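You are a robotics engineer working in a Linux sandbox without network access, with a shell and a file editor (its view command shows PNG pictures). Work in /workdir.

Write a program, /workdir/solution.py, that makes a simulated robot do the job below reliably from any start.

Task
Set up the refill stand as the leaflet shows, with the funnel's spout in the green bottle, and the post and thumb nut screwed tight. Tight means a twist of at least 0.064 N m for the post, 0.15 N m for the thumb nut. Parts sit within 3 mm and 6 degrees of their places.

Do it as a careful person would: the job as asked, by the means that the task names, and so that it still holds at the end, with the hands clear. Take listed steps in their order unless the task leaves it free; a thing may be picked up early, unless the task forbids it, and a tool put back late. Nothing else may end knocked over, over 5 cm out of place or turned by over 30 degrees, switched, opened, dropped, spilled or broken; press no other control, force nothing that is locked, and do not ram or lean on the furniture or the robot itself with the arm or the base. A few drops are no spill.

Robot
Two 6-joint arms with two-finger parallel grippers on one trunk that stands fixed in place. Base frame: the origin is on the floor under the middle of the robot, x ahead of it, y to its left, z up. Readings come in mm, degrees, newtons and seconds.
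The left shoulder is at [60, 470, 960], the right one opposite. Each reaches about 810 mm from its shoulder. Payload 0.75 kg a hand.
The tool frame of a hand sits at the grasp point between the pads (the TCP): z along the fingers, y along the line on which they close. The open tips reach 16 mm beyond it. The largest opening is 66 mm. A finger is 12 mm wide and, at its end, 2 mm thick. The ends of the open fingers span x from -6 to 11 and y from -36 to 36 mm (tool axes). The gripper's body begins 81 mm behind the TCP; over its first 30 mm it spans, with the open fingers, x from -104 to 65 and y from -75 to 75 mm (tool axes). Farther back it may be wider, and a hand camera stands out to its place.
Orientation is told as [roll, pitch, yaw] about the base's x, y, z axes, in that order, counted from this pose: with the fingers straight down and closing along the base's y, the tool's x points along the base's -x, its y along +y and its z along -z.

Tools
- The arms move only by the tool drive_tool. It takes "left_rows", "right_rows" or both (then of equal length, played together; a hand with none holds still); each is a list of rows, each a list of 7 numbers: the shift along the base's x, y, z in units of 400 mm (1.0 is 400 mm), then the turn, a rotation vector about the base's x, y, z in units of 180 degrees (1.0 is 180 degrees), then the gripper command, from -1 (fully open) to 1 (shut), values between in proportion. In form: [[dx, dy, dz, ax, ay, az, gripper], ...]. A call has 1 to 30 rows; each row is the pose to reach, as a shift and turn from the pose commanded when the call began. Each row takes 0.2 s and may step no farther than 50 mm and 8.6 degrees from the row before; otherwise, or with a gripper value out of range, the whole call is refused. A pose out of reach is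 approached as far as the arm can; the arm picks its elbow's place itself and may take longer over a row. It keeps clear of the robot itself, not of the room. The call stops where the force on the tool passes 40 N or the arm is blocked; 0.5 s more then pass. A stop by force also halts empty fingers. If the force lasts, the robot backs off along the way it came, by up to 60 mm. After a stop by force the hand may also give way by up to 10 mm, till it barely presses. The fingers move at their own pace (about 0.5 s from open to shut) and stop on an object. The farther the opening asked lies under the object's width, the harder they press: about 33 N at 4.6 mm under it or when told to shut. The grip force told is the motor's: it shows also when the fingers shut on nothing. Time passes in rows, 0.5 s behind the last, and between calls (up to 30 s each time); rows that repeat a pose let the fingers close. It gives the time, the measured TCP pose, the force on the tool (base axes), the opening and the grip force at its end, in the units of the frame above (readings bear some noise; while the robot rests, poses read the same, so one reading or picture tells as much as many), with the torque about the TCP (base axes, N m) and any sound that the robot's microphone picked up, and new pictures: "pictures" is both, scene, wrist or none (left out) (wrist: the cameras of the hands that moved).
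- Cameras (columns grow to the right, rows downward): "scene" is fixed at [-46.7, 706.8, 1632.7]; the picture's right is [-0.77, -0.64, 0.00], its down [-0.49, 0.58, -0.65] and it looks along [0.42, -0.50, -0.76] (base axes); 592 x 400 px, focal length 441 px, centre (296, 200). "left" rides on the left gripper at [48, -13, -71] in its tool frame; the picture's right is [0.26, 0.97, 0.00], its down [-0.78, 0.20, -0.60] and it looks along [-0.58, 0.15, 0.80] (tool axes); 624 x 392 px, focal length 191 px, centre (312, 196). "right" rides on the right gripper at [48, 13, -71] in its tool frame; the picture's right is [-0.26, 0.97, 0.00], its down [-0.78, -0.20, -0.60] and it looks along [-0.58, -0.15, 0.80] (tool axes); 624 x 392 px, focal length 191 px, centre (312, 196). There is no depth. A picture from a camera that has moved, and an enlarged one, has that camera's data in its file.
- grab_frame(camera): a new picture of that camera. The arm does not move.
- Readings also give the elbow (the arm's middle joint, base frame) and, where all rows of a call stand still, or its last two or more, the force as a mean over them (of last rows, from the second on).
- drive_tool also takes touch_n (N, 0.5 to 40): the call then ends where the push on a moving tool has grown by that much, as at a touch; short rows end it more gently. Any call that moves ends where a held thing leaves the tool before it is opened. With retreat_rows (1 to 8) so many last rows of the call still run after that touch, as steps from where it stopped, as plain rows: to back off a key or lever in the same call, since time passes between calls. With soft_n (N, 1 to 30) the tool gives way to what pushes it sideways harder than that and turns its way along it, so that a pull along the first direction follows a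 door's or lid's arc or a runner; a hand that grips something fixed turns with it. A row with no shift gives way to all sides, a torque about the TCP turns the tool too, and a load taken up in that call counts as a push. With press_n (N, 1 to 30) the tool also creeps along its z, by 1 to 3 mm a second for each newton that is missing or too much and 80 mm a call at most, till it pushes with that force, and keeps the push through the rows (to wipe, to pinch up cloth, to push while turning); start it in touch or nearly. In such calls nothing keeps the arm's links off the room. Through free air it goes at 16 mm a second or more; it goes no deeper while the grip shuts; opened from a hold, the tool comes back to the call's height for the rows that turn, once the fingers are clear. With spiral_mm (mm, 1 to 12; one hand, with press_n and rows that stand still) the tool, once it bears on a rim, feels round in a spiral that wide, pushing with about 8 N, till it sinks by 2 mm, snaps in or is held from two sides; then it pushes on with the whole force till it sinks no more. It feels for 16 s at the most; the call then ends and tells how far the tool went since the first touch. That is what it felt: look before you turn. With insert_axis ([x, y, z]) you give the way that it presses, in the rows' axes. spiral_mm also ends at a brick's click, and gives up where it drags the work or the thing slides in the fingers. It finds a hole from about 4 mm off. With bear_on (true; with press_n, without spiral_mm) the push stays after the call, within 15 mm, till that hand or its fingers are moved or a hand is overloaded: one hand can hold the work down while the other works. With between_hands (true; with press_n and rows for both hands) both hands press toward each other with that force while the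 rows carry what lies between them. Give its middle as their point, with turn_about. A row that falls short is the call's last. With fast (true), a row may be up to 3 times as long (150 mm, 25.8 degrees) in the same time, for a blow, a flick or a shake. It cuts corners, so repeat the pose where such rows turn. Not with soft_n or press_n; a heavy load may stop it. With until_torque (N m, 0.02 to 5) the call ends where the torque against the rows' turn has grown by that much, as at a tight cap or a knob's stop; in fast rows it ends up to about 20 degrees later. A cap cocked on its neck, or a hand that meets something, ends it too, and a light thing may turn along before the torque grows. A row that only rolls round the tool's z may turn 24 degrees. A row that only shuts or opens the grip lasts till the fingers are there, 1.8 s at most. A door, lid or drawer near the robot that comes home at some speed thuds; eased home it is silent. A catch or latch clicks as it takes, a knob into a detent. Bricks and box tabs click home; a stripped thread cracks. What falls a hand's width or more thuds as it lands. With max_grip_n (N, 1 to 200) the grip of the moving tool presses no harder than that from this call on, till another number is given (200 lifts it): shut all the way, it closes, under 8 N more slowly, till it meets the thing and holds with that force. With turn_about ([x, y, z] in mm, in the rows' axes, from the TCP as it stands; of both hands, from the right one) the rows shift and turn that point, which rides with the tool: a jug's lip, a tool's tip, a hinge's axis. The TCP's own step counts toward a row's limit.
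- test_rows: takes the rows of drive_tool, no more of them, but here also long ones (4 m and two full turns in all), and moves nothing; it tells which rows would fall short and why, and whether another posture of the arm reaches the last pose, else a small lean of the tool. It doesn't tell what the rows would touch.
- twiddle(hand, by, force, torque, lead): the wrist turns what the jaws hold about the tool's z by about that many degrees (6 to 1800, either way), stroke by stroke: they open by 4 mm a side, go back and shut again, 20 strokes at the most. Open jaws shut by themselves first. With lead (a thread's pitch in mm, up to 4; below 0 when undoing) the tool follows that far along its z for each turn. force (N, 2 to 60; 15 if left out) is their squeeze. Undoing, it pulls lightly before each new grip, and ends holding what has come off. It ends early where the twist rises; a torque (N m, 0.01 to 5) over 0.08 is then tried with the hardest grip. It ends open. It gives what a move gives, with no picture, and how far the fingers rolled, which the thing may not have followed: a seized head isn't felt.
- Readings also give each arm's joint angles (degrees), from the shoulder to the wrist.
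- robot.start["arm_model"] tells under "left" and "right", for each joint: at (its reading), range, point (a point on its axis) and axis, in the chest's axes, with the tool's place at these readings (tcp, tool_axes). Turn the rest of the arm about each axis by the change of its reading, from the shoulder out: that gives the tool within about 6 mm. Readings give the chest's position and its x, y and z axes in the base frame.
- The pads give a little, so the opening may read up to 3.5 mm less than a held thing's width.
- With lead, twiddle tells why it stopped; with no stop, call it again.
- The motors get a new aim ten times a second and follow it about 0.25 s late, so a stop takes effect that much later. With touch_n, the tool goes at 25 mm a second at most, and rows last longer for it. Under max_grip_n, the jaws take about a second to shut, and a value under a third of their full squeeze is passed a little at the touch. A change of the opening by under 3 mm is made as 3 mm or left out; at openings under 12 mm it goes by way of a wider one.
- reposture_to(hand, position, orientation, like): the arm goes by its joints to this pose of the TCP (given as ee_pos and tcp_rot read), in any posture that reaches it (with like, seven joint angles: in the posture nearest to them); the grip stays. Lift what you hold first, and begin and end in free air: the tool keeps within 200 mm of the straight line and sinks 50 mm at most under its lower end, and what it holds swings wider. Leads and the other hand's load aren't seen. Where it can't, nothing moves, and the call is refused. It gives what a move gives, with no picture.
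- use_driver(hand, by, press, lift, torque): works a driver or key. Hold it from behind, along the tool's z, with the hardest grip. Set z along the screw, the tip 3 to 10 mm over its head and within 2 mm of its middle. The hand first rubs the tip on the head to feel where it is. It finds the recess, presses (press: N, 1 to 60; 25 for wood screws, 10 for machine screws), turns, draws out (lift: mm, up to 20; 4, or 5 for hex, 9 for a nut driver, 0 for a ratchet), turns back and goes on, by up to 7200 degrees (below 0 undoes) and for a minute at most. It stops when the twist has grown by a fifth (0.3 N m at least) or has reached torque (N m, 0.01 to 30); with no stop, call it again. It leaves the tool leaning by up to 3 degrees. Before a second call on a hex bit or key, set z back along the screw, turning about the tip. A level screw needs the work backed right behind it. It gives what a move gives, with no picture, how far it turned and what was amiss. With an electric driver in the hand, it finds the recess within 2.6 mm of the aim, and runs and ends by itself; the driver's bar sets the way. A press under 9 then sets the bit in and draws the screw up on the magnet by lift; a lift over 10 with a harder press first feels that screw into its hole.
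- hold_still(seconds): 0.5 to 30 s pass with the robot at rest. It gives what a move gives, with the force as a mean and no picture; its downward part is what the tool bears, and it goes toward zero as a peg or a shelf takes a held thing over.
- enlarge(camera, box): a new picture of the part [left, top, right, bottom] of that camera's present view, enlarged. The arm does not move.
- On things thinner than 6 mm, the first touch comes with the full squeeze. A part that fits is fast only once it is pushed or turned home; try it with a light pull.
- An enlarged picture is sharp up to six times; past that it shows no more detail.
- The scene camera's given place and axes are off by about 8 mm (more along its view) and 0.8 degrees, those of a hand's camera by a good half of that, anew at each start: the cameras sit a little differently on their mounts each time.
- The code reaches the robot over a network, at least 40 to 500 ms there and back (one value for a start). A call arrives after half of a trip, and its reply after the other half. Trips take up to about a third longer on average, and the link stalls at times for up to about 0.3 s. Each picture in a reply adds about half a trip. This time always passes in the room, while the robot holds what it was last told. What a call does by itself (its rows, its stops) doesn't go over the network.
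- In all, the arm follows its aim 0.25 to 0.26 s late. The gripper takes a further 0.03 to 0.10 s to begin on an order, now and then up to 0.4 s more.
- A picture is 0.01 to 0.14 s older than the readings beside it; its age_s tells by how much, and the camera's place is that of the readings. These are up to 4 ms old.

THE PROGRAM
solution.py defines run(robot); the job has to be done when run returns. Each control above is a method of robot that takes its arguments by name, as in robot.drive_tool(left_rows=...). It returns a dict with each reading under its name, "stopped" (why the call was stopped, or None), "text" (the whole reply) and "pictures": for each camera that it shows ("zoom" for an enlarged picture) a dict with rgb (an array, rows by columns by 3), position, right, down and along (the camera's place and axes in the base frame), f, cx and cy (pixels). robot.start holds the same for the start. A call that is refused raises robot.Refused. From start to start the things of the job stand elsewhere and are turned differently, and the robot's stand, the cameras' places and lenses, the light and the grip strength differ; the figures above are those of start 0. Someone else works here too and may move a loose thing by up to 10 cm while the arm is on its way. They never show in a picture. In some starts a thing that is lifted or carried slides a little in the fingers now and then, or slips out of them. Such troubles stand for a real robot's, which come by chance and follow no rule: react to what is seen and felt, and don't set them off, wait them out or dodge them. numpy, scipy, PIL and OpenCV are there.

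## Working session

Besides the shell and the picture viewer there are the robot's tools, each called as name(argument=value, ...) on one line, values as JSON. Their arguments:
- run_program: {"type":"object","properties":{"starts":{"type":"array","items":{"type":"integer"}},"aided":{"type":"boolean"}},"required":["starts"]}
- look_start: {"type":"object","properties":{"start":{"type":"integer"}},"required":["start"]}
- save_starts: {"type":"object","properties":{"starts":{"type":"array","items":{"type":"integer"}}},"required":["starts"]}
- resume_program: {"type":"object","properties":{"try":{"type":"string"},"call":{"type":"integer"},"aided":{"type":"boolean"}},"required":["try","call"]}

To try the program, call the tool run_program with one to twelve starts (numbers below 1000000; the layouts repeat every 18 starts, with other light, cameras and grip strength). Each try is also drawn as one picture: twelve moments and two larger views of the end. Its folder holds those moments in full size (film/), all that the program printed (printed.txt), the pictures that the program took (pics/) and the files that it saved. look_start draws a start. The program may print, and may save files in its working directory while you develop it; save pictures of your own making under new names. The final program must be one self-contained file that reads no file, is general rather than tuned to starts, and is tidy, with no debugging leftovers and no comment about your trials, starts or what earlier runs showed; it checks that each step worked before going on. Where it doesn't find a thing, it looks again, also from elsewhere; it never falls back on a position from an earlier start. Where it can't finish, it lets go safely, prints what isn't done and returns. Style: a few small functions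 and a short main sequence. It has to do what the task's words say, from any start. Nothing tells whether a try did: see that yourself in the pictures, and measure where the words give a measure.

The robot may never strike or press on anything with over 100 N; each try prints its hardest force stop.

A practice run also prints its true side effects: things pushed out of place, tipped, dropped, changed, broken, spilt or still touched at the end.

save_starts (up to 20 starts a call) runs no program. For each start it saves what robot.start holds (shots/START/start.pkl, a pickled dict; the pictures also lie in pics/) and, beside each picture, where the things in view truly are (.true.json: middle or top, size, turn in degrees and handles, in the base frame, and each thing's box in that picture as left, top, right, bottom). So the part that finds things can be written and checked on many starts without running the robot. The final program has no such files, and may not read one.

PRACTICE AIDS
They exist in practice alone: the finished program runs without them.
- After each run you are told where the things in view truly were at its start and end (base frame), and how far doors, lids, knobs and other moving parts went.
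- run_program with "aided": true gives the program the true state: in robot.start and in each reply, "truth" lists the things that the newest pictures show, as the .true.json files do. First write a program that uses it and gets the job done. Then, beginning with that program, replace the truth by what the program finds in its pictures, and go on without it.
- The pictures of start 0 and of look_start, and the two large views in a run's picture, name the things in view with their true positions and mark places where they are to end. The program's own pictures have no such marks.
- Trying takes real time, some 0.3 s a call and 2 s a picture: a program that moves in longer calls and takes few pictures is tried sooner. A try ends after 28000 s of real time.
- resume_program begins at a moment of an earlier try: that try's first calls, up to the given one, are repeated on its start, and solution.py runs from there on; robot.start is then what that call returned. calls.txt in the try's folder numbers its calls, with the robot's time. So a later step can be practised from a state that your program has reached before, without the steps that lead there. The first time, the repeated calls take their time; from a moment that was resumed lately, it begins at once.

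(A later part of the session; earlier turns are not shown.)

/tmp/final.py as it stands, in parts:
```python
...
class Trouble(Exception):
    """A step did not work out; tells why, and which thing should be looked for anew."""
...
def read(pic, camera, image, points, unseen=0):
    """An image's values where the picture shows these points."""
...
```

View /workdir/runs/050_start146/film.png

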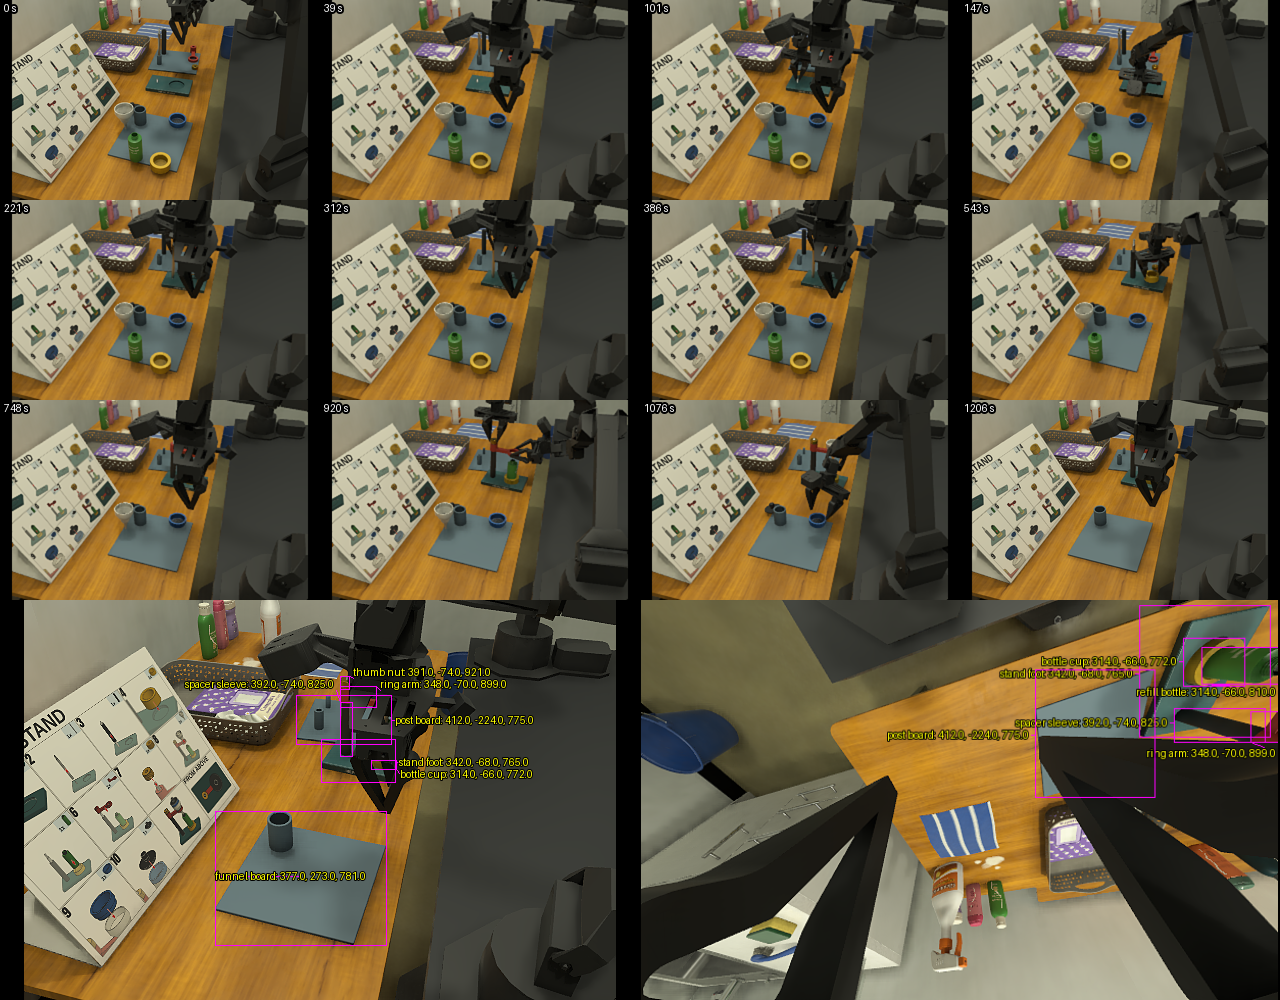

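```bash
cd /workdir && ls runs/050_start146/film
```

```text
00_0s.png
01_39s.png
02_101s.png
03_147s.png
04_221s.png
05_312s.png
06_386s.png
07_543s.png
08_748s.png
09_920s.png
10_1076s.png
11_1206s.png
```

```bash
cd /workdir && cat > e.py <<'EOF'
from tools.sub import sub
sub('e',"self.droop, self.slack = np.zeros(6), np.zeros(6)\n        self.resume","self.droop, self.slack, self.stop = np.zeros(6), np.zeros(6), None\n        self.resume")
sub('e',"""raise Trouble('the %s arm was stopped' % self.side)""","""raise Trouble('the %s arm %s' % (self.side, (self.stop or 'fell short').split(';')[0]))""")
sub('e',"self.sent, poses = poses[:30][-1], poses[30:]","self.sent, self.stop, poses = poses[:30][-1], reply['stopped'], poses[30:]")
sub('e',"if reply['stopped'] or 'as far","if self.stop or 'as far")
sub('e',"return not (reply['stopped'] or poses)","return not (self.stop or poses)")
sub('h',"""self.belief[name]) < 5:
""","""self.belief[name]) < 5:  # it has slid down in the fingers
""")
EOF
python3 e.py && rm -rf old/src_v11 && cp -r src old/src_v11 && python3 tools/final.py && cp solution.py old/final_v11.py && python3 -c "import ast;ast.parse(open('/workdir/solution.py').read())" && diff old/final_v10.py solution.py; grep -n "open(\|pickle\|truth\|import " solution.py
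```

```text
2026 lines 101059 chars
603c603
<     for slide in range(-3, 28, 3):
---
>     for slide in range(-3, 37, 3):
670c670
<         self.droop, self.slack = np.zeros(6), np.zeros(6)
---
>         self.droop, self.slack, self.stop = np.zeros(6), np.zeros(6), None
697c697
<             raise Trouble('the %s arm was stopped' % self.side)
---
>             raise Trouble('the %s arm %s' % (self.side, (self.stop or 'fell short').split(';')[0]))
711,712c711,712
<             self.sent, poses = poses[:30][-1], poses[30:]
<             if reply['stopped'] or 'as far as the arm can' in reply['text']:
---
>             self.sent, self.stop, poses = poses[:30][-1], reply['stopped'], poses[30:]
>             if self.stop or 'as far as the arm can' in reply['text']:
714c714
<                 return not (reply['stopped'] or poses)
---
>                 return not (self.stop or poses)
1577c1577,1578
<         if self.belief.anchor[name][0] in SIDES:
---
>         parent = self.belief.anchor[name][0]
>         if parent in SIDES:
1579c1580,1582
<         return [.5, .5, 2, 1, 1, 12] if self.captive(name) else [7, 7, 2, 2, 2, 5] if name in SEATS else [7, 7, 0, 0, 0, 5]
---
>         if self.captive(name):
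>             return [.5, .5, 2, 1, 1, 12]
>         return [7, 7, 2, 2, 2, 5] if name in SEATS and (parent or name != 'post') else [7, 7, 0, 0, 0, 5]
1697c1700,1701
<         """Brings the open fingers round a thing, looking twice on the way."""
---
>         """Brings the open fingers round a thing from clear of it, looking and lining up twice on the way."""
>         clear = np.clip(26 - apply(inv(grasp), SKIN[name])[:, 2].min(), 50, 75)
1699,1700c1703,1704
<         arm.travel(backed(self.belief[name] @ grasp, 50), extra)
<         for back in (22, 0):
---
>         arm.travel(backed(self.belief[name] @ grasp, clear), extra)
>         for start, end in (clear, 22), (22, 0):
1702c1706,1709
<             arm.reach(backed(self.belief[name] @ grasp, back), 1.2)
---
>             goal = self.belief[name] @ grasp
>             if norm((inv(goal) @ arm.tool)[:2, 3]) > 6:
>                 arm.must(arm.line(backed(goal, start)))
>             arm.reach(backed(goal, end), 1.2)
1730a1738,1739
>         if Scene(self.belief, name).thing(name, self.belief[name]) < 5:  # it has slid down in the fingers
>             self.lift(arm)
1774a1784,1785
>             if norm(at[:2]) > 20:
>                 raise Trouble('the %s has turned in the fingers' % name)
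1858,1859c1869,1870
<     def check_ring(self):
<         if abs(self.ring_miss()) > 2.5:
---
>     def check_ring(self, limit=2.5):
>         if abs(self.ring_miss()) > limit:
1925c1936
<             if left < 3 and abs(self.ring_miss()) > 1.5:
---
>             if left < 3 and abs(self.ring_miss()) > 0.9:
1944c1955
<             self.check_ring()
---
>             self.check_ring(1.3)
2:import collections
3:import contextlib
4:import itertools
6:import cv2
7:import numpy as np
8:from scipy.optimize import least_squares
9:from scipy.spatial import ConvexHull, cKDTree
10:from scipy.spatial.transform import Rotation as Rot
```

run_program(starts=[166,167,168,169,170,171,172,173,174,175,176,177])

```text
start 166: the program ran to its end; ended at 1350 s after 950 calls; force stops 0; side effects: none; picture: runs/054_start166/film.png
truly, at the start (base frame, mm): stand foot middle [462.0, -84.0, 765.0], turned 41.0 degrees; spacer sleeve middle [500.0, -361.0, 815.0], turned -90.0 degrees; ring arm middle [395.0, -384.0, 771.0], turned 100.0 degrees; bottle cup middle [346.0, 281.0, 768.0], turned -90.0 degrees; refill bottle middle [430.0, 270.0, 802.0], turned -113.0 degrees; funnel middle [524.0, 119.0, 771.0], turned -67.0 degrees; strainer middle [337.0, 131.0, 766.0], turned -90.0 degrees; funnel lid middle [400.0, 189.0, 770.0], turned -90.0 degrees; post middle [500.0, -261.0, 839.0], turned -90.0 degrees; thumb nut middle [348.0, -248.0, 763.0], turned 85.0 degrees; post board middle [435.0, -307.0, 775.0], turned -90.0 degrees; funnel board middle [404.0, 189.0, 781.0], turned -90.0 degrees; crumpled wet wipe middle [694.0, -226.0, 762.0], its own corners [[628.0, -187.0, 778.0], [660.0, -263.0, 753.0], [730.0, -280.0, 770.0], [719.0, -183.0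, 753.0]], 54% lying open; fresh wet wipe middle [739.0, -341.0, 760.0], its own corners [[664.0, -323.0, 760.0], [664.0, -360.0, 760.0], [814.0, -360.0, 760.0], [814.0, -322.0, 760.0]], 65% lying open; pack of wet wipes middle [740.0, -342.0, 759.0]; plastic basket middle [773.0, -294.0, 788.0], turned -90.0 degrees
truly, at the end (base frame, mm): stand foot middle [452.0, -73.0, 765.0], turned 44.0 degrees; spacer sleeve middle [416.0, -108.0, 825.0], turned 61.0 degrees; ring arm middle [448.0, -78.0, 899.0], turned 43.0 degrees; bottle cup middle [473.0, -54.0, 772.0], turned 134.0 degrees; refill bottle middle [473.0, -54.0, 810.0], turned 82.0 degrees; funnel middle [473.0, -55.0, 886.0], turned -82.0 degrees; strainer middle [473.0, -56.0, 928.0], turned 8.0 degrees; funnel lid middle [473.0, -56.0, 946.0], turned -4.0 degrees; post middle [416.0, -107.0, 849.0], turned 34.0 degrees; thumb nut middle [416.0, -107.0, 921.0], turned -60.0 degrees; post board middle [435.0, -307.0, 775.0], turned -90.0 degrees; funnel board middle [403.0, 189.0, 781.0], turned -90.0 degrees
truly, parts that move: night lotion flip lid turns from 0 (shut) to 150 (open) degrees: -0 at the start, -0 to -0 on the way, -0 at the end; elbow rub flip lid turns from 0 (shut) to 150 (open) degrees: -0 at the start, -0 to -0 on the way, -0 at the end; hand lotion flip lid turns from 0 (shut) to 150 (open) degrees: -0 at the start, -0 to -0 on the way, -0 at the end
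Trying again: the strainer is not where it was.
The stand is set up.

start 167: the program ran to its end; ended at 1504 s after 906 calls; force stops 0; side effects: none; picture: runs/054_start167/film.png
truly, at the start (base frame, mm): stand foot middle [398.0, -156.0, 765.0], turned 98.0 degrees; spacer sleeve middle [427.0, -443.0, 815.0], turned -94.0 degrees; ring arm middle [272.0, -489.0, 770.0], turned -84.0 degrees; bottle cup middle [296.0, 171.0, 768.0], turned -107.0 degrees; refill bottle middle [398.0, 243.0, 769.0], turned -2.0 degrees; funnel middle [474.0, 13.0, 770.0], turned -108.0 degrees; strainer middle [281.0, -31.0, 766.0], turned -94.0 degrees; funnel lid middle [351.0, 76.0, 770.0], turned -91.0 degrees; post middle [434.0, -343.0, 839.0], turned -94.0 degrees; thumb nut middle [349.0, -384.0, 763.0], turned 112.0 degrees; funnel board middle [354.0, 76.0, 781.0], turned -91.0 degrees; post board middle [366.0, -384.0, 775.0], turned -94.0 degrees; refill stand leaflet middle [627.0, 69.0, 883.0], turned -87.0 degrees; crumpled wet wipe middle [594.0, -326.0, 762.0], its own corners [[528.0, -287.0, 778.0], [560.0, -363.0, 753.0], [630.0, -380.0, 770.0], [619.0, -283.0, 753.0]], 54% lying open; fresh wet wipe middle [639.0, -441.0, 760.0], its own corners [[564.0, -423.0, 760.0], [564.0, -460.0, 760.0], [714.0, -460.0, 760.0], [714.0, -422.0, 760.0]], 65% lying open; pack of wet wipes middle [640.0, -442.0, 759.0]
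truly, at the end (base frame, mm): stand foot middle [331.0, -167.0, 765.0], turned 96.0 degrees; spacer sleeve middle [337.0, -217.0, 825.0], turned 42.0 degrees; ring arm middle [331.0, -174.0, 899.0], turned 97.0 degrees; bottle cup middle [328.0, -140.0, 772.0], turned -3.0 degrees; refill bottle middle [328.0, -141.0, 810.0], turned -155.0 degrees; funnel middle [327.0, -139.0, 886.0], turned -155.0 degrees; strainer middle [327.0, -139.0, 928.0], turned -159.0 degrees; funnel lid middle [327.0, -138.0, 946.0], turned -73.0 degrees; post middle [336.0, -217.0, 849.0], turned 132.0 degrees; thumb nut middle [336.0, -217.0, 921.0], turned 48.0 degrees; post board middle [364.0, -385.0, 775.0], turned -95.0 degrees
truly, parts that move: foot talc flip lid turns from 0 (shut) to 150 (open) degrees: -0 at the start, -0 to -0 on the way, -0 at the end
Trying again: the right arm stopped in row 15 (right hand): the held thing left the tool.
Trying again: the right arm stopped in row 6 (right hand): the held thing left the tool.
Trying again: the thumb nut is not where it was.
The stand is set up.

start 168: the program ran to its end; ended at 1189 s after 870 calls; force stops 0; side effects: none; picture: runs/054_start168/film.png
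truly, at the start (base frame, mm): stand foot middle [364.0, -51.0, 765.0], turned 91.0 degrees; spacer sleeve middle [421.0, -344.0, 815.0], turned -81.0 degrees; ring arm middle [302.0, -418.0, 769.0], turned -40.0 degrees; bottle cup middle [280.0, 263.0, 768.0], turned 48.0 degrees; refill bottle middle [501.0, 253.0, 769.0], turned 84.0 degrees; funnel middle [409.0, 163.0, 798.0], turned 128.0 degrees; strainer middle [243.0, 137.0, 766.0], turned 92.0 degrees; funnel lid middle [319.0, 177.0, 770.0], turned -93.0 degrees; post middle [406.0, -245.0, 839.0], turned -81.0 degrees; thumb nut middle [255.0, -247.0, 763.0], turned 34.0 degrees; funnel board middle [323.0, 177.0, 781.0], turned -93.0 degrees; refill stand leaflet middle [629.0, 109.0, 883.0], turned -98.0 degrees; post board middle [348.0, -299.0, 775.0], turned -81.0 degrees; crumpled wet wipe middle [594.0, -226.0, 762.0], its own corners [[528.0, -187.0, 778.0], [560.0, -263.0, 753.0], [630.0, -280.0, 770.0], [619.0, -183.0, 753.0]], 54% lying open
truly, at the end (base frame, mm): stand foot middle [364.0, -51.0, 765.0], turned 90.0 degrees; spacer sleeve middle [364.0, -101.0, 825.0], turned -118.0 degrees; ring arm middle [364.0, -57.0, 899.0], turned 90.0 degrees; bottle cup middle [364.0, -23.0, 772.0], turned -78.0 degrees; refill bottle middle [364.0, -22.0, 810.0], turned 77.0 degrees; funnel middle [364.0, -22.0, 886.0], turned 165.0 degrees; strainer middle [364.0, -23.0, 928.0], turned 157.0 degrees; funnel lid middle [365.0, -23.0, 946.0], turned -111.0 degrees; post middle [364.0, -101.0, 849.0], turned 21.0 degrees; thumb nut middle [364.0, -101.0, 921.0], turned 68.0 degrees; post board middle [348.0, -299.0, 775.0], turned -82.0 degrees; funnel board middle [323.0, 177.0, 781.0],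 turned -93.0 degrees
truly, parts that move: hand lotion flip lid turns from 0 (shut) to 150 (open) degrees: -0 at the start, -0 to -0 on the way, -0 at the end; foot talc flip lid turns from 0 (shut) to 150 (open) degrees: -0 at the start, -0 to -0 on the way, -0 at the end
Trying again: the thumb nut is not where it was.
The stand is set up.

start 169: the program ran to its end; ended at 1435 s after 974 calls; force stops 0; side effects: none; picture: runs/054_start169/film.png
truly, at the start (base frame, mm): stand foot middle [491.0, -38.0, 765.0], turned 31.0 degrees; spacer sleeve middle [558.0, -328.0, 815.0], turned -89.0 degrees; ring arm middle [456.0, -349.0, 771.0], turned -172.0 degrees; bottle cup middle [433.0, 317.0, 768.0], turned 169.0 degrees; refill bottle middle [512.0, 332.0, 802.0], turned 34.0 degrees; funnel middle [561.0, 135.0, 798.0], turned -158.0 degrees; strainer middle [403.0, 114.0, 765.0], turned 91.0 degrees; funnel lid middle [481.0, 231.0, 770.0], turned -86.0 degrees; post middle [556.0, -228.0, 839.0], turned -89.0 degrees; thumb nut middle [392.0, -178.0, 762.0], turned 5.0 degrees; post board middle [492.0, -274.0, 775.0], turned -89.0 degrees; funnel board middle [485.0, 231.0, 781.0], turned -86.0 degrees
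truly, at the end (base frame, mm): stand foot middle [445.0, -64.0, 765.0], turned 51.0 degrees; spacer sleeve middle [414.0, -103.0, 825.0], turned -8.0 degrees; ring arm middle [441.0, -68.0, 899.0], turned 51.0 degrees; bottle cup middle [463.0, -42.0, 772.0], turned 80.0 degrees; refill bottle middle [463.0, -42.0, 810.0], turned -132.0 degrees; funnel middle [463.0, -41.0, 886.0], turned 156.0 degrees; strainer middle [463.0, -41.0, 928.0], turned 176.0 degrees; funnel lid middle [463.0, -40.0, 946.0], turned -163.0 degrees; post middle [413.0, -102.0, 849.0], turned 56.0 degrees; thumb nut middle [413.0, -102.0, 921.0], turned -116.0 degrees; post board middle [492.0, -274.0, 775.0], turned -89.0 degrees
truly, parts that move: night lotion flip lid turns from 0 (shut) to 150 (open) degrees: -0 at the start, -0 to -0 on the way, -0 at the end; elbow rub flip lid turns from 0 (shut) to 150 (open) degrees: -0 at the start, -0 to -0 on the way, -0 at the end; hand lotion flip lid turns from 0 (shut) to 150 (open) degrees: -0 at the start, -0 to -0 on the way, -0 at the end
The stand is set up.

start 170: the program ran to its end; ended at 1257 s after 879 calls; force stops 0; side effects: none; picture: runs/054_start170/film.png
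truly, at the start (base frame, mm): stand foot middle [362.0, -122.0, 765.0], turned 131.0 degrees; spacer sleeve middle [414.0, -421.0, 815.0], turned -79.0 degrees; ring arm middle [337.0, -426.0, 771.0], turned 88.0 degrees; bottle cup middle [258.0, 226.0, 768.0], turned -14.0 degrees; refill bottle middle [477.0, 240.0, 769.0], turned 99.0 degrees; funnel middle [486.0, 133.0, 768.0], turned 24.0 degrees; strainer middle [322.0, 61.0, 766.0], turned -80.0 degrees; funnel lid middle [324.0, 148.0, 770.0], turned -80.0 degrees; post middle [396.0, -323.0, 839.0], turned -79.0 degrees; thumb nut middle [413.0, -373.0, 763.0], turned -153.0 degrees; funnel board middle [327.0, 149.0, 781.0], turned -80.0 degrees; post board middle [340.0, -379.0, 775.0], turned -79.0 degrees; crumpled wet wipe middle [594.0, -276.0, 762.0], its own corners [[528.0, -237.0, 778.0], [560.0, -313.0, 753.0], [630.0, -330.0, 770.0], [619.0, -233.0, 753.0]], 54% lying open; refill stand leaflet middle [638.0, 105.0, 883.0], turned -92.0 degrees; fresh wet wipe middle [640.0, -391.0, 760.0], its own corners [[564.0, -372.0, 760.0], [565.0, -410.0, 760.0], [715.0, -410.0, 760.0], [714.0, -372.0, 760.0]], 65% lying open; pack of wet wipes middle [640.0, -392.0, 759.0]
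truly, at the end (base frame, mm): stand foot middle [362.0, -125.0, 765.0], turned 130.0 degrees; spacer sleeve middle [394.0, -163.0, 825.0], turned 139.0 degrees; ring arm middle [366.0, -130.0, 899.0], turned 130.0 degrees; bottle cup middle [344.0, -103.0, 772.0], turned 40.0 degrees; refill bottle middle [345.0, -103.0, 810.0], turned -56.0 degrees; funnel middle [344.0, -105.0, 886.0], turned -13.0 degrees; strainer middle [344.0, -105.0, 928.0], turned -9.0 degrees; funnel lid middle [343.0, -106.0, 946.0], turned -68.0 degrees; post middle [394.0, -163.0, 849.0], turned -156.0 degrees; thumb nut middle [394.0, -163.0, 921.0], turned 48.0 degrees; post board middle [340.0, -379.0, 775.0], turned -79.0 degrees
truly, parts that move: hand lotion flip lid turns from 0 (shut) to 150 (open) degrees: -0 at the start, -0 to -0 on the way, -0 at the end
The stand is set up.

start 171: the program ran to its end; ended at 1327 s after 941 calls; force stops 0; side effects: none; picture: runs/054_start171/film.png
truly, at the start (base frame, mm): stand foot middle [442.0, 4.0, 765.0], turned 23.0 degrees; spacer sleeve middle [484.0, -263.0, 815.0], turned -80.0 degrees; ring arm middle [402.0, -301.0, 771.0], turned 129.0 degrees; bottle cup middle [319.0, 319.0, 768.0], turned 95.0 degrees; refill bottle middle [497.0, 308.0, 802.0], turned -87.0 degrees; funnel middle [442.0, 223.0, 798.0], turned -155.0 degrees; strainer middle [337.0, 132.0, 766.0], turned -90.0 degrees; funnel lid middle [315.0, 223.0, 770.0], turned -89.0 degrees; post middle [467.0, -165.0, 839.0], turned -80.0 degrees; thumb nut middle [308.0, -268.0, 762.0], turned 180.0 degrees; post board middle [411.0, -220.0, 775.0], turned -80.0 degrees; funnel board middle [385.0, 223.0, 781.0], turned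 -96.0 degrees; crumpled wet wipe middle [644.0, -176.0, 762.0], its own corners [[578.0, -137.0, 778.0], [610.0, -213.0, 753.0], [680.0, -230.0, 770.0], [669.0, -133.0, 753.0]], 54% lying open; refill stand leaflet middle [677.0, 248.0, 883.0], turned -95.0 degrees
truly, at the end (base frame, mm): stand foot middle [393.0, -5.0, 765.0], turned 46.0 degrees; spacer sleeve middle [357.0, -42.0, 825.0], turned 80.0 degrees; ring arm middle [388.0, -10.0, 899.0], turned 45.0 degrees; bottle cup middle [412.0, 14.0, 772.0], turned 19.0 degrees; refill bottle middle [412.0, 14.0, 810.0], turned 61.0 degrees; funnel middle [413.0, 13.0, 886.0], turned 83.0 degrees; strainer middle [413.0, 13.0, 928.0], turned 161.0 degrees; funnel lid middle [413.0, 13.0, 946.0], turned -172.0 degrees; post middle [358.0, -41.0, 849.0], turned -92.0 degrees; thumb nut middle [358.0, -41.0, 921.0], turned -23.0 degrees; post board middle [409.0, -221.0, 775.0], turned -80.0 degrees; funnel board middle [385.0, 223.0, 781.0], turned -96.0 degrees
truly, parts that move: hand lotion flip lid turns from 0 (shut) to 150 (open) degrees: -0 at the start, -0 to -0 on the way, -0 at the end
The stand is set up.

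start 172: the program ran to its end; ended at 1284 s after 874 calls; force stops 0; side effects: none; picture: runs/054_start172/film.png
truly, at the start (base frame, mm): stand foot middle [343.0, -21.0, 765.0], turned 15.0 degrees; spacer sleeve middle [421.0, -332.0, 815.0], turned -87.0 degrees; ring arm middle [345.0, -280.0, 771.0], turned -87.0 degrees; bottle cup middle [249.0, 330.0, 768.0], turned -94.0 degrees; refill bottle middle [352.0, 340.0, 802.0], turned -177.0 degrees; funnel middle [415.0, 158.0, 792.0], turned -30.0 degrees; strainer middle [294.0, 185.0, 766.0], turned -35.0 degrees; funnel lid middle [308.0, 268.0, 770.0], turned -94.0 degrees; post middle [416.0, -232.0, 839.0], turned -87.0 degrees; thumb nut middle [275.0, -214.0, 763.0], turned -10.0 degrees; funnel board middle [312.0, 267.0, 781.0], turned -94.0 degrees; refill stand leaflet middle [597.0, 216.0, 883.0], turned -93.0 degrees; post board middle [353.0, -280.0, 775.0], turned -87.0 degrees
truly, at the end (base frame, mm): stand foot middle [361.0, -61.0, 765.0], turned 37.0 degrees; spacer sleeve middle [321.0, -91.0, 825.0], turned 13.0 degrees; ring arm middle [355.0, -65.0, 899.0], turned 36.0 degrees; bottle cup middle [383.0, -45.0, 772.0], turned 18.0 degrees; refill bottle middle [384.0, -45.0, 810.0], turned 159.0 degrees; funnel middle [384.0, -44.0, 886.0], turned 18.0 degrees; strainer middle [384.0, -45.0, 928.0], turned 156.0 degrees; funnel lid middle [384.0, -45.0, 946.0], turned -61.0 degrees; post middle [321.0, -91.0, 849.0], turned -178.0 degrees; thumb nut middle [321.0, -91.0, 921.0], turned -3.0 degrees; funnel board middle [312.0, 268.0, 781.0], turned -94.0 degrees; post board middle [352.0, -281.0, 775.0], turned -88.0 degrees
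truly, parts that move: hand lotion flip lid turns from 0 (shut) to 150 (open) degrees: -0 at the start, -0 to -0 on the way, -0 at the end
The stand is set up.

start 173: the program ran to its end; ended at 1007 s after 798 calls; force stops 0; side effects: none; picture: runs/054_start173/film.png
truly, at the start (base frame, mm): stand foot middle [392.0, -102.0, 765.0], turned 153.0 degrees; spacer sleeve middle [409.0, -439.0, 815.0], turned -89.0 degrees; ring arm middle [287.0, -303.0, 771.0], turned -150.0 degrees; bottle cup middle [286.0, 213.0, 768.0], turned -117.0 degrees; refill bottle middle [412.0, 193.0, 802.0], turned 23.0 degrees; funnel middle [465.0, 121.0, 772.0], turned -82.0 degrees; strainer middle [246.0, 56.0, 766.0], turned -73.0 degrees; funnel lid middle [343.0, 100.0, 770.0], turned 10.0 degrees; post middle [408.0, -339.0, 839.0], turned -89.0 degrees; thumb nut middle [456.0, -386.0, 761.0], turned -113.0 degrees; funnel board middle [320.0, 126.0, 781.0], turned -85.0 degrees; post board middle [343.0, -385.0, 775.0], turned -89.0 degrees; refill stand leaflet middle [610.0, 52.0, 883.0], turned -89.0 degrees; crumpled wet wipe middle [594.0, -276.0, 762.0], its own corners [[528.0, -237.0, 778.0], [560.0, -313.0, 753.0], [630.0, -330.0, 770.0], [619.0, -233.0, 753.0]], 54% lying open; fresh wet wipe middle [639.0, -391.0, 760.0], its own corners [[564.0, -373.0, 760.0], [564.0, -410.0, 760.0], [714.0, -410.0, 760.0], [714.0, -372.0, 760.0]], 65% lying open; pack of wet wipes middle [640.0, -392.0, 759.0]
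truly, at the end (base frame, mm): stand foot middle [393.0, -105.0, 765.0], turned 151.0 degrees; spacer sleeve middle [437.0, -130.0, 825.0], turned 1.0 degrees; ring arm middle [398.0, -109.0, 899.0], turned 151.0 degrees; bottle cup middle [369.0, -92.0, 772.0], turned -45.0 degrees; refill bottle middle [369.0, -93.0, 810.0], turned -115.0 degrees; funnel middle [368.0, -93.0, 886.0], turned 164.0 degrees; strainer middle [368.0, -93.0, 928.0], turned -25.0 degrees; funnel lid middle [367.0, -93.0, 946.0], turned 49.0 degrees; post middle [436.0, -130.0, 849.0], turned -18.0 degrees; thumb nut middle [436.0, -130.0, 921.0], turned -90.0 degrees; post board middle [343.0, -385.0, 775.0], turned -89.0 degrees
The stand is set up.

start 174: the program ran to its end; ended at 1142 s after 935 calls; force stops 0; side effects: none; picture: runs/054_start174/film.png
truly, at the start (base frame, mm): stand foot middle [434.0, -105.0, 765.0], turned -158.0 degrees; spacer sleeve middle [478.0, -406.0, 815.0], turned -102.0 degrees; ring arm middle [418.0, -336.0, 771.0], turned -102.0 degrees; bottle cup middle [352.0, 227.0, 768.0], turned -85.0 degrees; refill bottle middle [465.0, 273.0, 802.0], turned 30.0 degrees; funnel middle [510.0, 165.0, 798.0], turned -63.0 degrees; strainer middle [408.0, 70.0, 766.0], turned 128.0 degrees; funnel lid middle [421.0, 175.0, 770.0], turned -85.0 degrees; post middle [499.0, -309.0, 839.0], turned -102.0 degrees; thumb nut middle [338.0, -347.0, 763.0], turned -129.0 degrees; funnel board middle [425.0, 175.0, 781.0], turned -85.0 degrees; refill stand leaflet middle [733.0, 111.0, 883.0], turned -87.0 degrees; post board middle [426.0, -338.0, 775.0], turned -102.0 degrees
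truly, at the end (base frame, mm): stand foot middle [407.0, -137.0, 765.0], turned 169.0 degrees; spacer sleeve middle [457.0, -147.0, 825.0], turned -43.0 degrees; ring arm middle [414.0, -138.0, 899.0], turned 169.0 degrees; bottle cup middle [380.0, -132.0, 772.0], turned -94.0 degrees; refill bottle middle [380.0, -133.0, 810.0], turned 75.0 degrees; funnel middle [380.0, -131.0, 886.0], turned -51.0 degrees; strainer middle [380.0, -130.0, 928.0], turned 152.0 degrees; funnel lid middle [380.0, -130.0, 946.0], turned 170.0 degrees; post middle [456.0, -147.0, 849.0], turned -90.0 degrees; thumb nut middle [456.0, -147.0, 921.0], turned -88.0 degrees; post board middle [426.0, -338.0, 775.0], turned -102.0 degrees
truly, parts that move: hand lotion flip lid turns from 0 (shut) to 150 (open) degrees: -0 at the start, -0 to -0 on the way, -0 at the end
The stand is set up.

start 175: the program ran to its end; ended at 3765 s after 1702 calls; force stops 0; side effects: rf nut on the floor; picture: runs/054_start175/film.png
truly, at the start (base frame, mm): stand foot middle [477.0, -136.0, 765.0], turned -70.0 degrees; spacer sleeve middle [511.0, -402.0, 815.0], turned -85.0 degrees; ring arm middle [444.0, -447.0, 771.0], turned 101.0 degrees; bottle cup middle [383.0, 210.0, 768.0], turned 119.0 degrees; refill bottle middle [604.0, 197.0, 769.0], turned 103.0 degrees; funnel middle [547.0, 23.0, 798.0], turned 141.0 degrees; strainer middle [456.0, 12.0, 766.0], turned -26.0 degrees; funnel lid middle [476.0, 111.0, 770.0], turned 84.0 degrees; post middle [501.0, -303.0, 839.0], turned -85.0 degrees; thumb nut middle [377.0, -461.0, 761.0], turned -39.0 degrees; funnel board middle [452.0, 121.0, 781.0], turned -89.0 degrees; post board middle [441.0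, -354.0, 775.0], turned -85.0 degrees; crumpled wet wipe middle [694.0, -276.0, 762.0], its own corners [[628.0, -237.0, 778.0], [660.0, -313.0, 753.0], [730.0, -330.0, 770.0], [719.0, -233.0, 753.0]], 54% lying open; refill stand leaflet middle [737.0, 95.0, 883.0], turned -97.0 degrees
truly, at the end (base frame, mm): stand foot middle [391.0, -108.0, 765.0], turned 62.0 degrees; spacer sleeve middle [368.0, -153.0, 825.0], turned 130.0 degrees; ring arm middle [390.0, -114.0, 898.0], turned 60.0 degrees; bottle cup middle [404.0, -82.0, 772.0], turned -153.0 degrees; refill bottle middle [404.0, -82.0, 810.0], turned 5.0 degrees; funnel middle [547.0, 23.0, 798.0], turned 141.0 degrees; strainer middle [455.0, 12.0, 766.0], turned -26.0 degrees; funnel lid middle [476.0, 111.0, 770.0], turned 84.0 degrees; post middle [368.0, -152.0, 849.0], turned 78.0 degrees; post board middle [439.0, -354.0, 775.0], turned -84.0 degrees
truly, parts that move: night lotion flip lid turns from 0 (shut) to 150 (open) degrees: -0 at the start, -0 to -0 on the way, -0 at the end; elbow rub flip lid turns from 0 (shut) to 150 (open) degrees: -0 at the start, -0 to -0 on the way, -0 at the end; hand lotion flip lid turns from 0 (shut) to 150 (open) degrees: -0 at the start, -0 to -0 on the way, -0 at the end
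Trying again: the foot is not where it was.
Trying again: the right arm stopped in row 5 (right hand): the held thing left the tool.
Trying again: the right arm stopped in row 7 (right hand): the held thing left the tool.
Trying again: the right arm stopped in row 6 (right hand): the held thing left the tool.
Trying again: the thumb nut cannot be set down as it is held.
Trying again: the thumb nut is not where it was.
Trying again: the thumb nut is not gripped.
Trying again: the thumb nut is not gripped.
Trying again: no hand can bring the thumb nut to its place.
Trying again: no hand can bring the thumb nut to its place.
Trying again: the thumb nut is not found.
Trying again: the thumb nut is not found.
Trying again: the thumb nut is not found.
Trying again: the thumb nut is not found.
Trying again: the thumb nut is not found.
Trying again: the thumb nut is not found.
Trying again: the thumb nut is not found.
Trying again: the thumb nut is not found.
Trying again: the thumb nut is not found.
Trying again: the thumb nut is not found.
Trying again: the thumb nut is not found.
Trying again: the thumb nut is not found.
Trying again: the thumb nut is not found.
Not done: position the foot, mount the thumb nut, screw the thumb nut, mount the funnel, mount the strainer, mount the lid, inspect the stand.

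start 176: the program ran to its end; ended at 1383 s after 963 calls; force stops 0; side effects: none; picture: runs/054_start176/film.png
truly, at the start (base frame, mm): stand foot middle [426.0, -72.0, 765.0], turned -89.0 degrees; spacer sleeve middle [398.0, -397.0, 815.0], turned -94.0 degrees; ring arm middle [327.0, -257.0, 771.0], turned 22.0 degrees; bottle cup middle [266.0, 199.0, 768.0], turned -74.0 degrees; refill bottle middle [412.0, 262.0, 802.0], turned -107.0 degrees; funnel middle [464.0, 108.0, 798.0], turned -170.0 degrees; strainer middle [372.0, 82.0, 766.0], turned 66.0 degrees; funnel lid middle [344.0, 161.0, 770.0], turned -74.0 degrees; post middle [405.0, -298.0, 839.0], turned -94.0 degrees; thumb nut middle [448.0, -320.0, 762.0], turned 169.0 degrees; funnel board middle [347.0, 162.0, 781.0], turned -74.0 degrees; refill stand leaflet middle [626.0, 133.0, 883.0], turned -87.0 degrees; post board middle [337.0, -338.0, 775.0], turned -94.0 degrees; crumpled wet wipe middle [594.0, -226.0, 762.0], its own corners [[528.0, -187.0, 778.0], [560.0, -263.0, 753.0], [630.0, -280.0, 770.0], [619.0, -183.0, 753.0]], 54% lying open
truly, at the end (base frame, mm): stand foot middle [382.0, -144.0, 765.0], turned 175.0 degrees; spacer sleeve middle [432.0, -148.0, 825.0], turned 168.0 degrees; ring arm middle [389.0, -144.0, 899.0], turned 175.0 degrees; bottle cup middle [354.0, -142.0, 772.0], turned -36.0 degrees; refill bottle middle [354.0, -142.0, 810.0], turned 91.0 degrees; funnel middle [354.0, -142.0, 886.0], turned 114.0 degrees; strainer middle [354.0, -142.0, 928.0], turned 116.0 degrees; funnel lid middle [353.0, -142.0, 946.0], turned 161.0 degrees; post middle [432.0, -148.0, 849.0], turned -60.0 degrees; thumb nut middle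 [432.0, -148.0, 921.0], turned 117.0 degrees; post board middle [336.0, -338.0, 775.0], turned -94.0 degrees; funnel board middle [347.0, 162.0, 781.0], turned -74.0 degrees
truly, parts that move: hand lotion flip lid turns from 0 (shut) to 150 (open) degrees: -0 at the start, -0 to -0 on the way, -0 at the end
The stand is set up.

start 177: the program ran to its end; ended at 1653 s after 1197 calls; force stops 0; side effects: none; picture: runs/054_start177/film.png
truly, at the start (base frame, mm): stand foot middle [389.0, 40.0, 765.0], turned 19.0 degrees; spacer sleeve middle [420.0, -274.0, 815.0], turned -82.0 degrees; ring arm middle [359.0, -191.0, 771.0], turned -82.0 degrees; bottle cup middle [300.0, 332.0, 768.0], turned -98.0 degrees; refill bottle middle [424.0, 348.0, 802.0], turned 23.0 degrees; funnel middle [468.0, 206.0, 771.0], turned 119.0 degrees; strainer middle [281.0, 165.0, 766.0], turned -76.0 degrees; funnel lid middle [380.0, 267.0, 770.0], turned -102.0 degrees; post middle [406.0, -175.0, 839.0], turned -82.0 degrees; thumb nut middle [359.0, -294.0, 763.0], turned -44.0 degrees; post board middle [348.0, -228.0, 775.0], turned -82.0 degrees; funnel board middle [359.0, 264.0, 781.0], turned -98.0 degrees; refill stand leaflet middle [645.0, 198.0, 883.0], turned -93.0 degrees; crumpled wet wipe middle [594.0, -126.0, 762.0], its own corners [[528.0, -87.0, 778.0], [560.0, -163.0, 753.0], [630.0, -180.0, 770.0], [619.0, -83.0, 753.0]], 54% lying open; fresh wet wipe middle [640.0, -241.0, 760.0], its own corners [[564.0, -222.0, 760.0], [565.0, -260.0, 760.0], [715.0, -260.0, 760.0], [714.0, -222.0, 760.0]], 65% lying open; pack of wet wipes middle [640.0, -242.0, 759.0]
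truly, at the end (base frame, mm): stand foot middle [358.0, 20.0, 765.0], turned 45.0 degrees; spacer sleeve middle [323.0, -15.0, 825.0], turned -111.0 degrees; ring arm middle [353.0, 16.0, 899.0], turned 45.0 degrees; bottle cup middle [378.0, 39.0, 772.0], turned -48.0 degrees; refill bottle middle [378.0, 40.0, 810.0], turned -42.0 degrees; funnel middle [378.0, 40.0, 886.0], turned -3.0 degrees; strainer middle [379.0, 39.0, 928.0], turned 59.0 degrees; funnel lid middle [379.0, 39.0, 946.0], turned -17.0 degrees; post middle [323.0, -15.0, 849.0], turned -77.0 degrees; thumb nut middle [323.0, -15.0, 921.0], turned 164.0 degrees; funnel board middle [357.0, 265.0, 781.0], turned -99.0 degrees; post board middle [343.0, -229.0, 775.0], turned -81.0 degrees
truly, parts that move: foot talc flip lid turns from 0 (shut) to 150 (open) degrees: -0 at the start, -0 to -0 on the way, -0 at the end
Trying again: the right arm stopped in row 7 (right hand): the held thing left the tool.
Trying again: the sleeve does not go in.
Trying again: the strainer is not where it was.
The stand is set up.
```

```bash
cd /workdir; ls; ls runs/054_start175 | head; cat runs/054_start175/printed.txt | head -60; wc -l runs/054_start175/calls.txt; wc -l src/*.py; cmp solution.py old/final_v11.py
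```

```text
colours.pkl
dev.py
devlog.py
e.py
exp.py
fitted.pkl
map.pkl
mounts.pkl
old
pics
runs
shots
slides.pkl
solution.py
src
start0
t.py
t1.py
t10.py
t11.py
t2.py
t20.py
t21.py
t22.py
t23.py
t24.py
t25.py
t26.py
t27.py
t28.py
t29.py
t3.py
t30.py
t31.py
t32.py
t33.py
t34.py
t4.py
t40.py
t41.py
t42.py
t43.py
t44.py
t45.py
t46.py
t47.py
t48.py
t49.py
t5.py
t50.py
t51.py
t52.py
t53.py
t54.py
t55.py
t56.py
t57.py
t58.py
t59.py
t6.py
t60.py
t61.py
t62.py
t63.py
t64.py
t65.py
t66.py
t67.py
t68.py
t69.py
t7.py
t70.py
t71.py
t72.py
t73.py
t74.py
t75.py
t76.py
t77.py
t78.py
t79.py
t8.py
t80.py
t81.py
t82.py
t83.py
t84.py
t9.py
tools
v
calls.txt
film
film.png
pics
printed.txt
solution.py
Trying again: the foot is not where it was.
Trying again: the right arm stopped in row 5 (right hand): the held thing left the tool.
Trying again: the right arm stopped in row 7 (right hand): the held thing left the tool.
Trying again: the right arm stopped in row 6 (right hand): the held thing left the tool.
Trying again: the thumb nut cannot be set down as it is held.
Trying again: the thumb nut is not where it was.
Trying again: the thumb nut is not gripped.
Trying again: the thumb nut is not gripped.
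Trying again: no hand can bring the thumb nut to its place.
Trying again: no hand can bring the thumb nut to its place.
Trying again: the thumb nut is not found.
Trying again: the thumb nut is not found.
Trying again: the thumb nut is not found.
Trying again: the thumb nut is not found.
Trying again: the thumb nut is not found.
Trying again: the thumb nut is not found.
Trying again: the thumb nut is not found.
Trying again: the thumb nut is not found.
Trying again: the thumb nut is not found.
Trying again: the thumb nut is not found.
Trying again: the thumb nut is not found.
Trying again: the thumb nut is not found.
Trying again: the thumb nut is not found.
Not done: position the foot, mount the thumb nut, screw the thumb nut, mount the funnel, mount the strainer, mount the lid, inspect the stand.
1702 runs/054_start175/calls.txt
   156 src/a_kin.py
    70 src/b_shapes.py
   181 src/c_vision.py
   244 src/d_belief.py
   211 src/e_arm.py
   242 src/f_find.py
   254 src/g_plan.py
   118 src/g_push.py
   586 src/h_job.py
  2062 total
```

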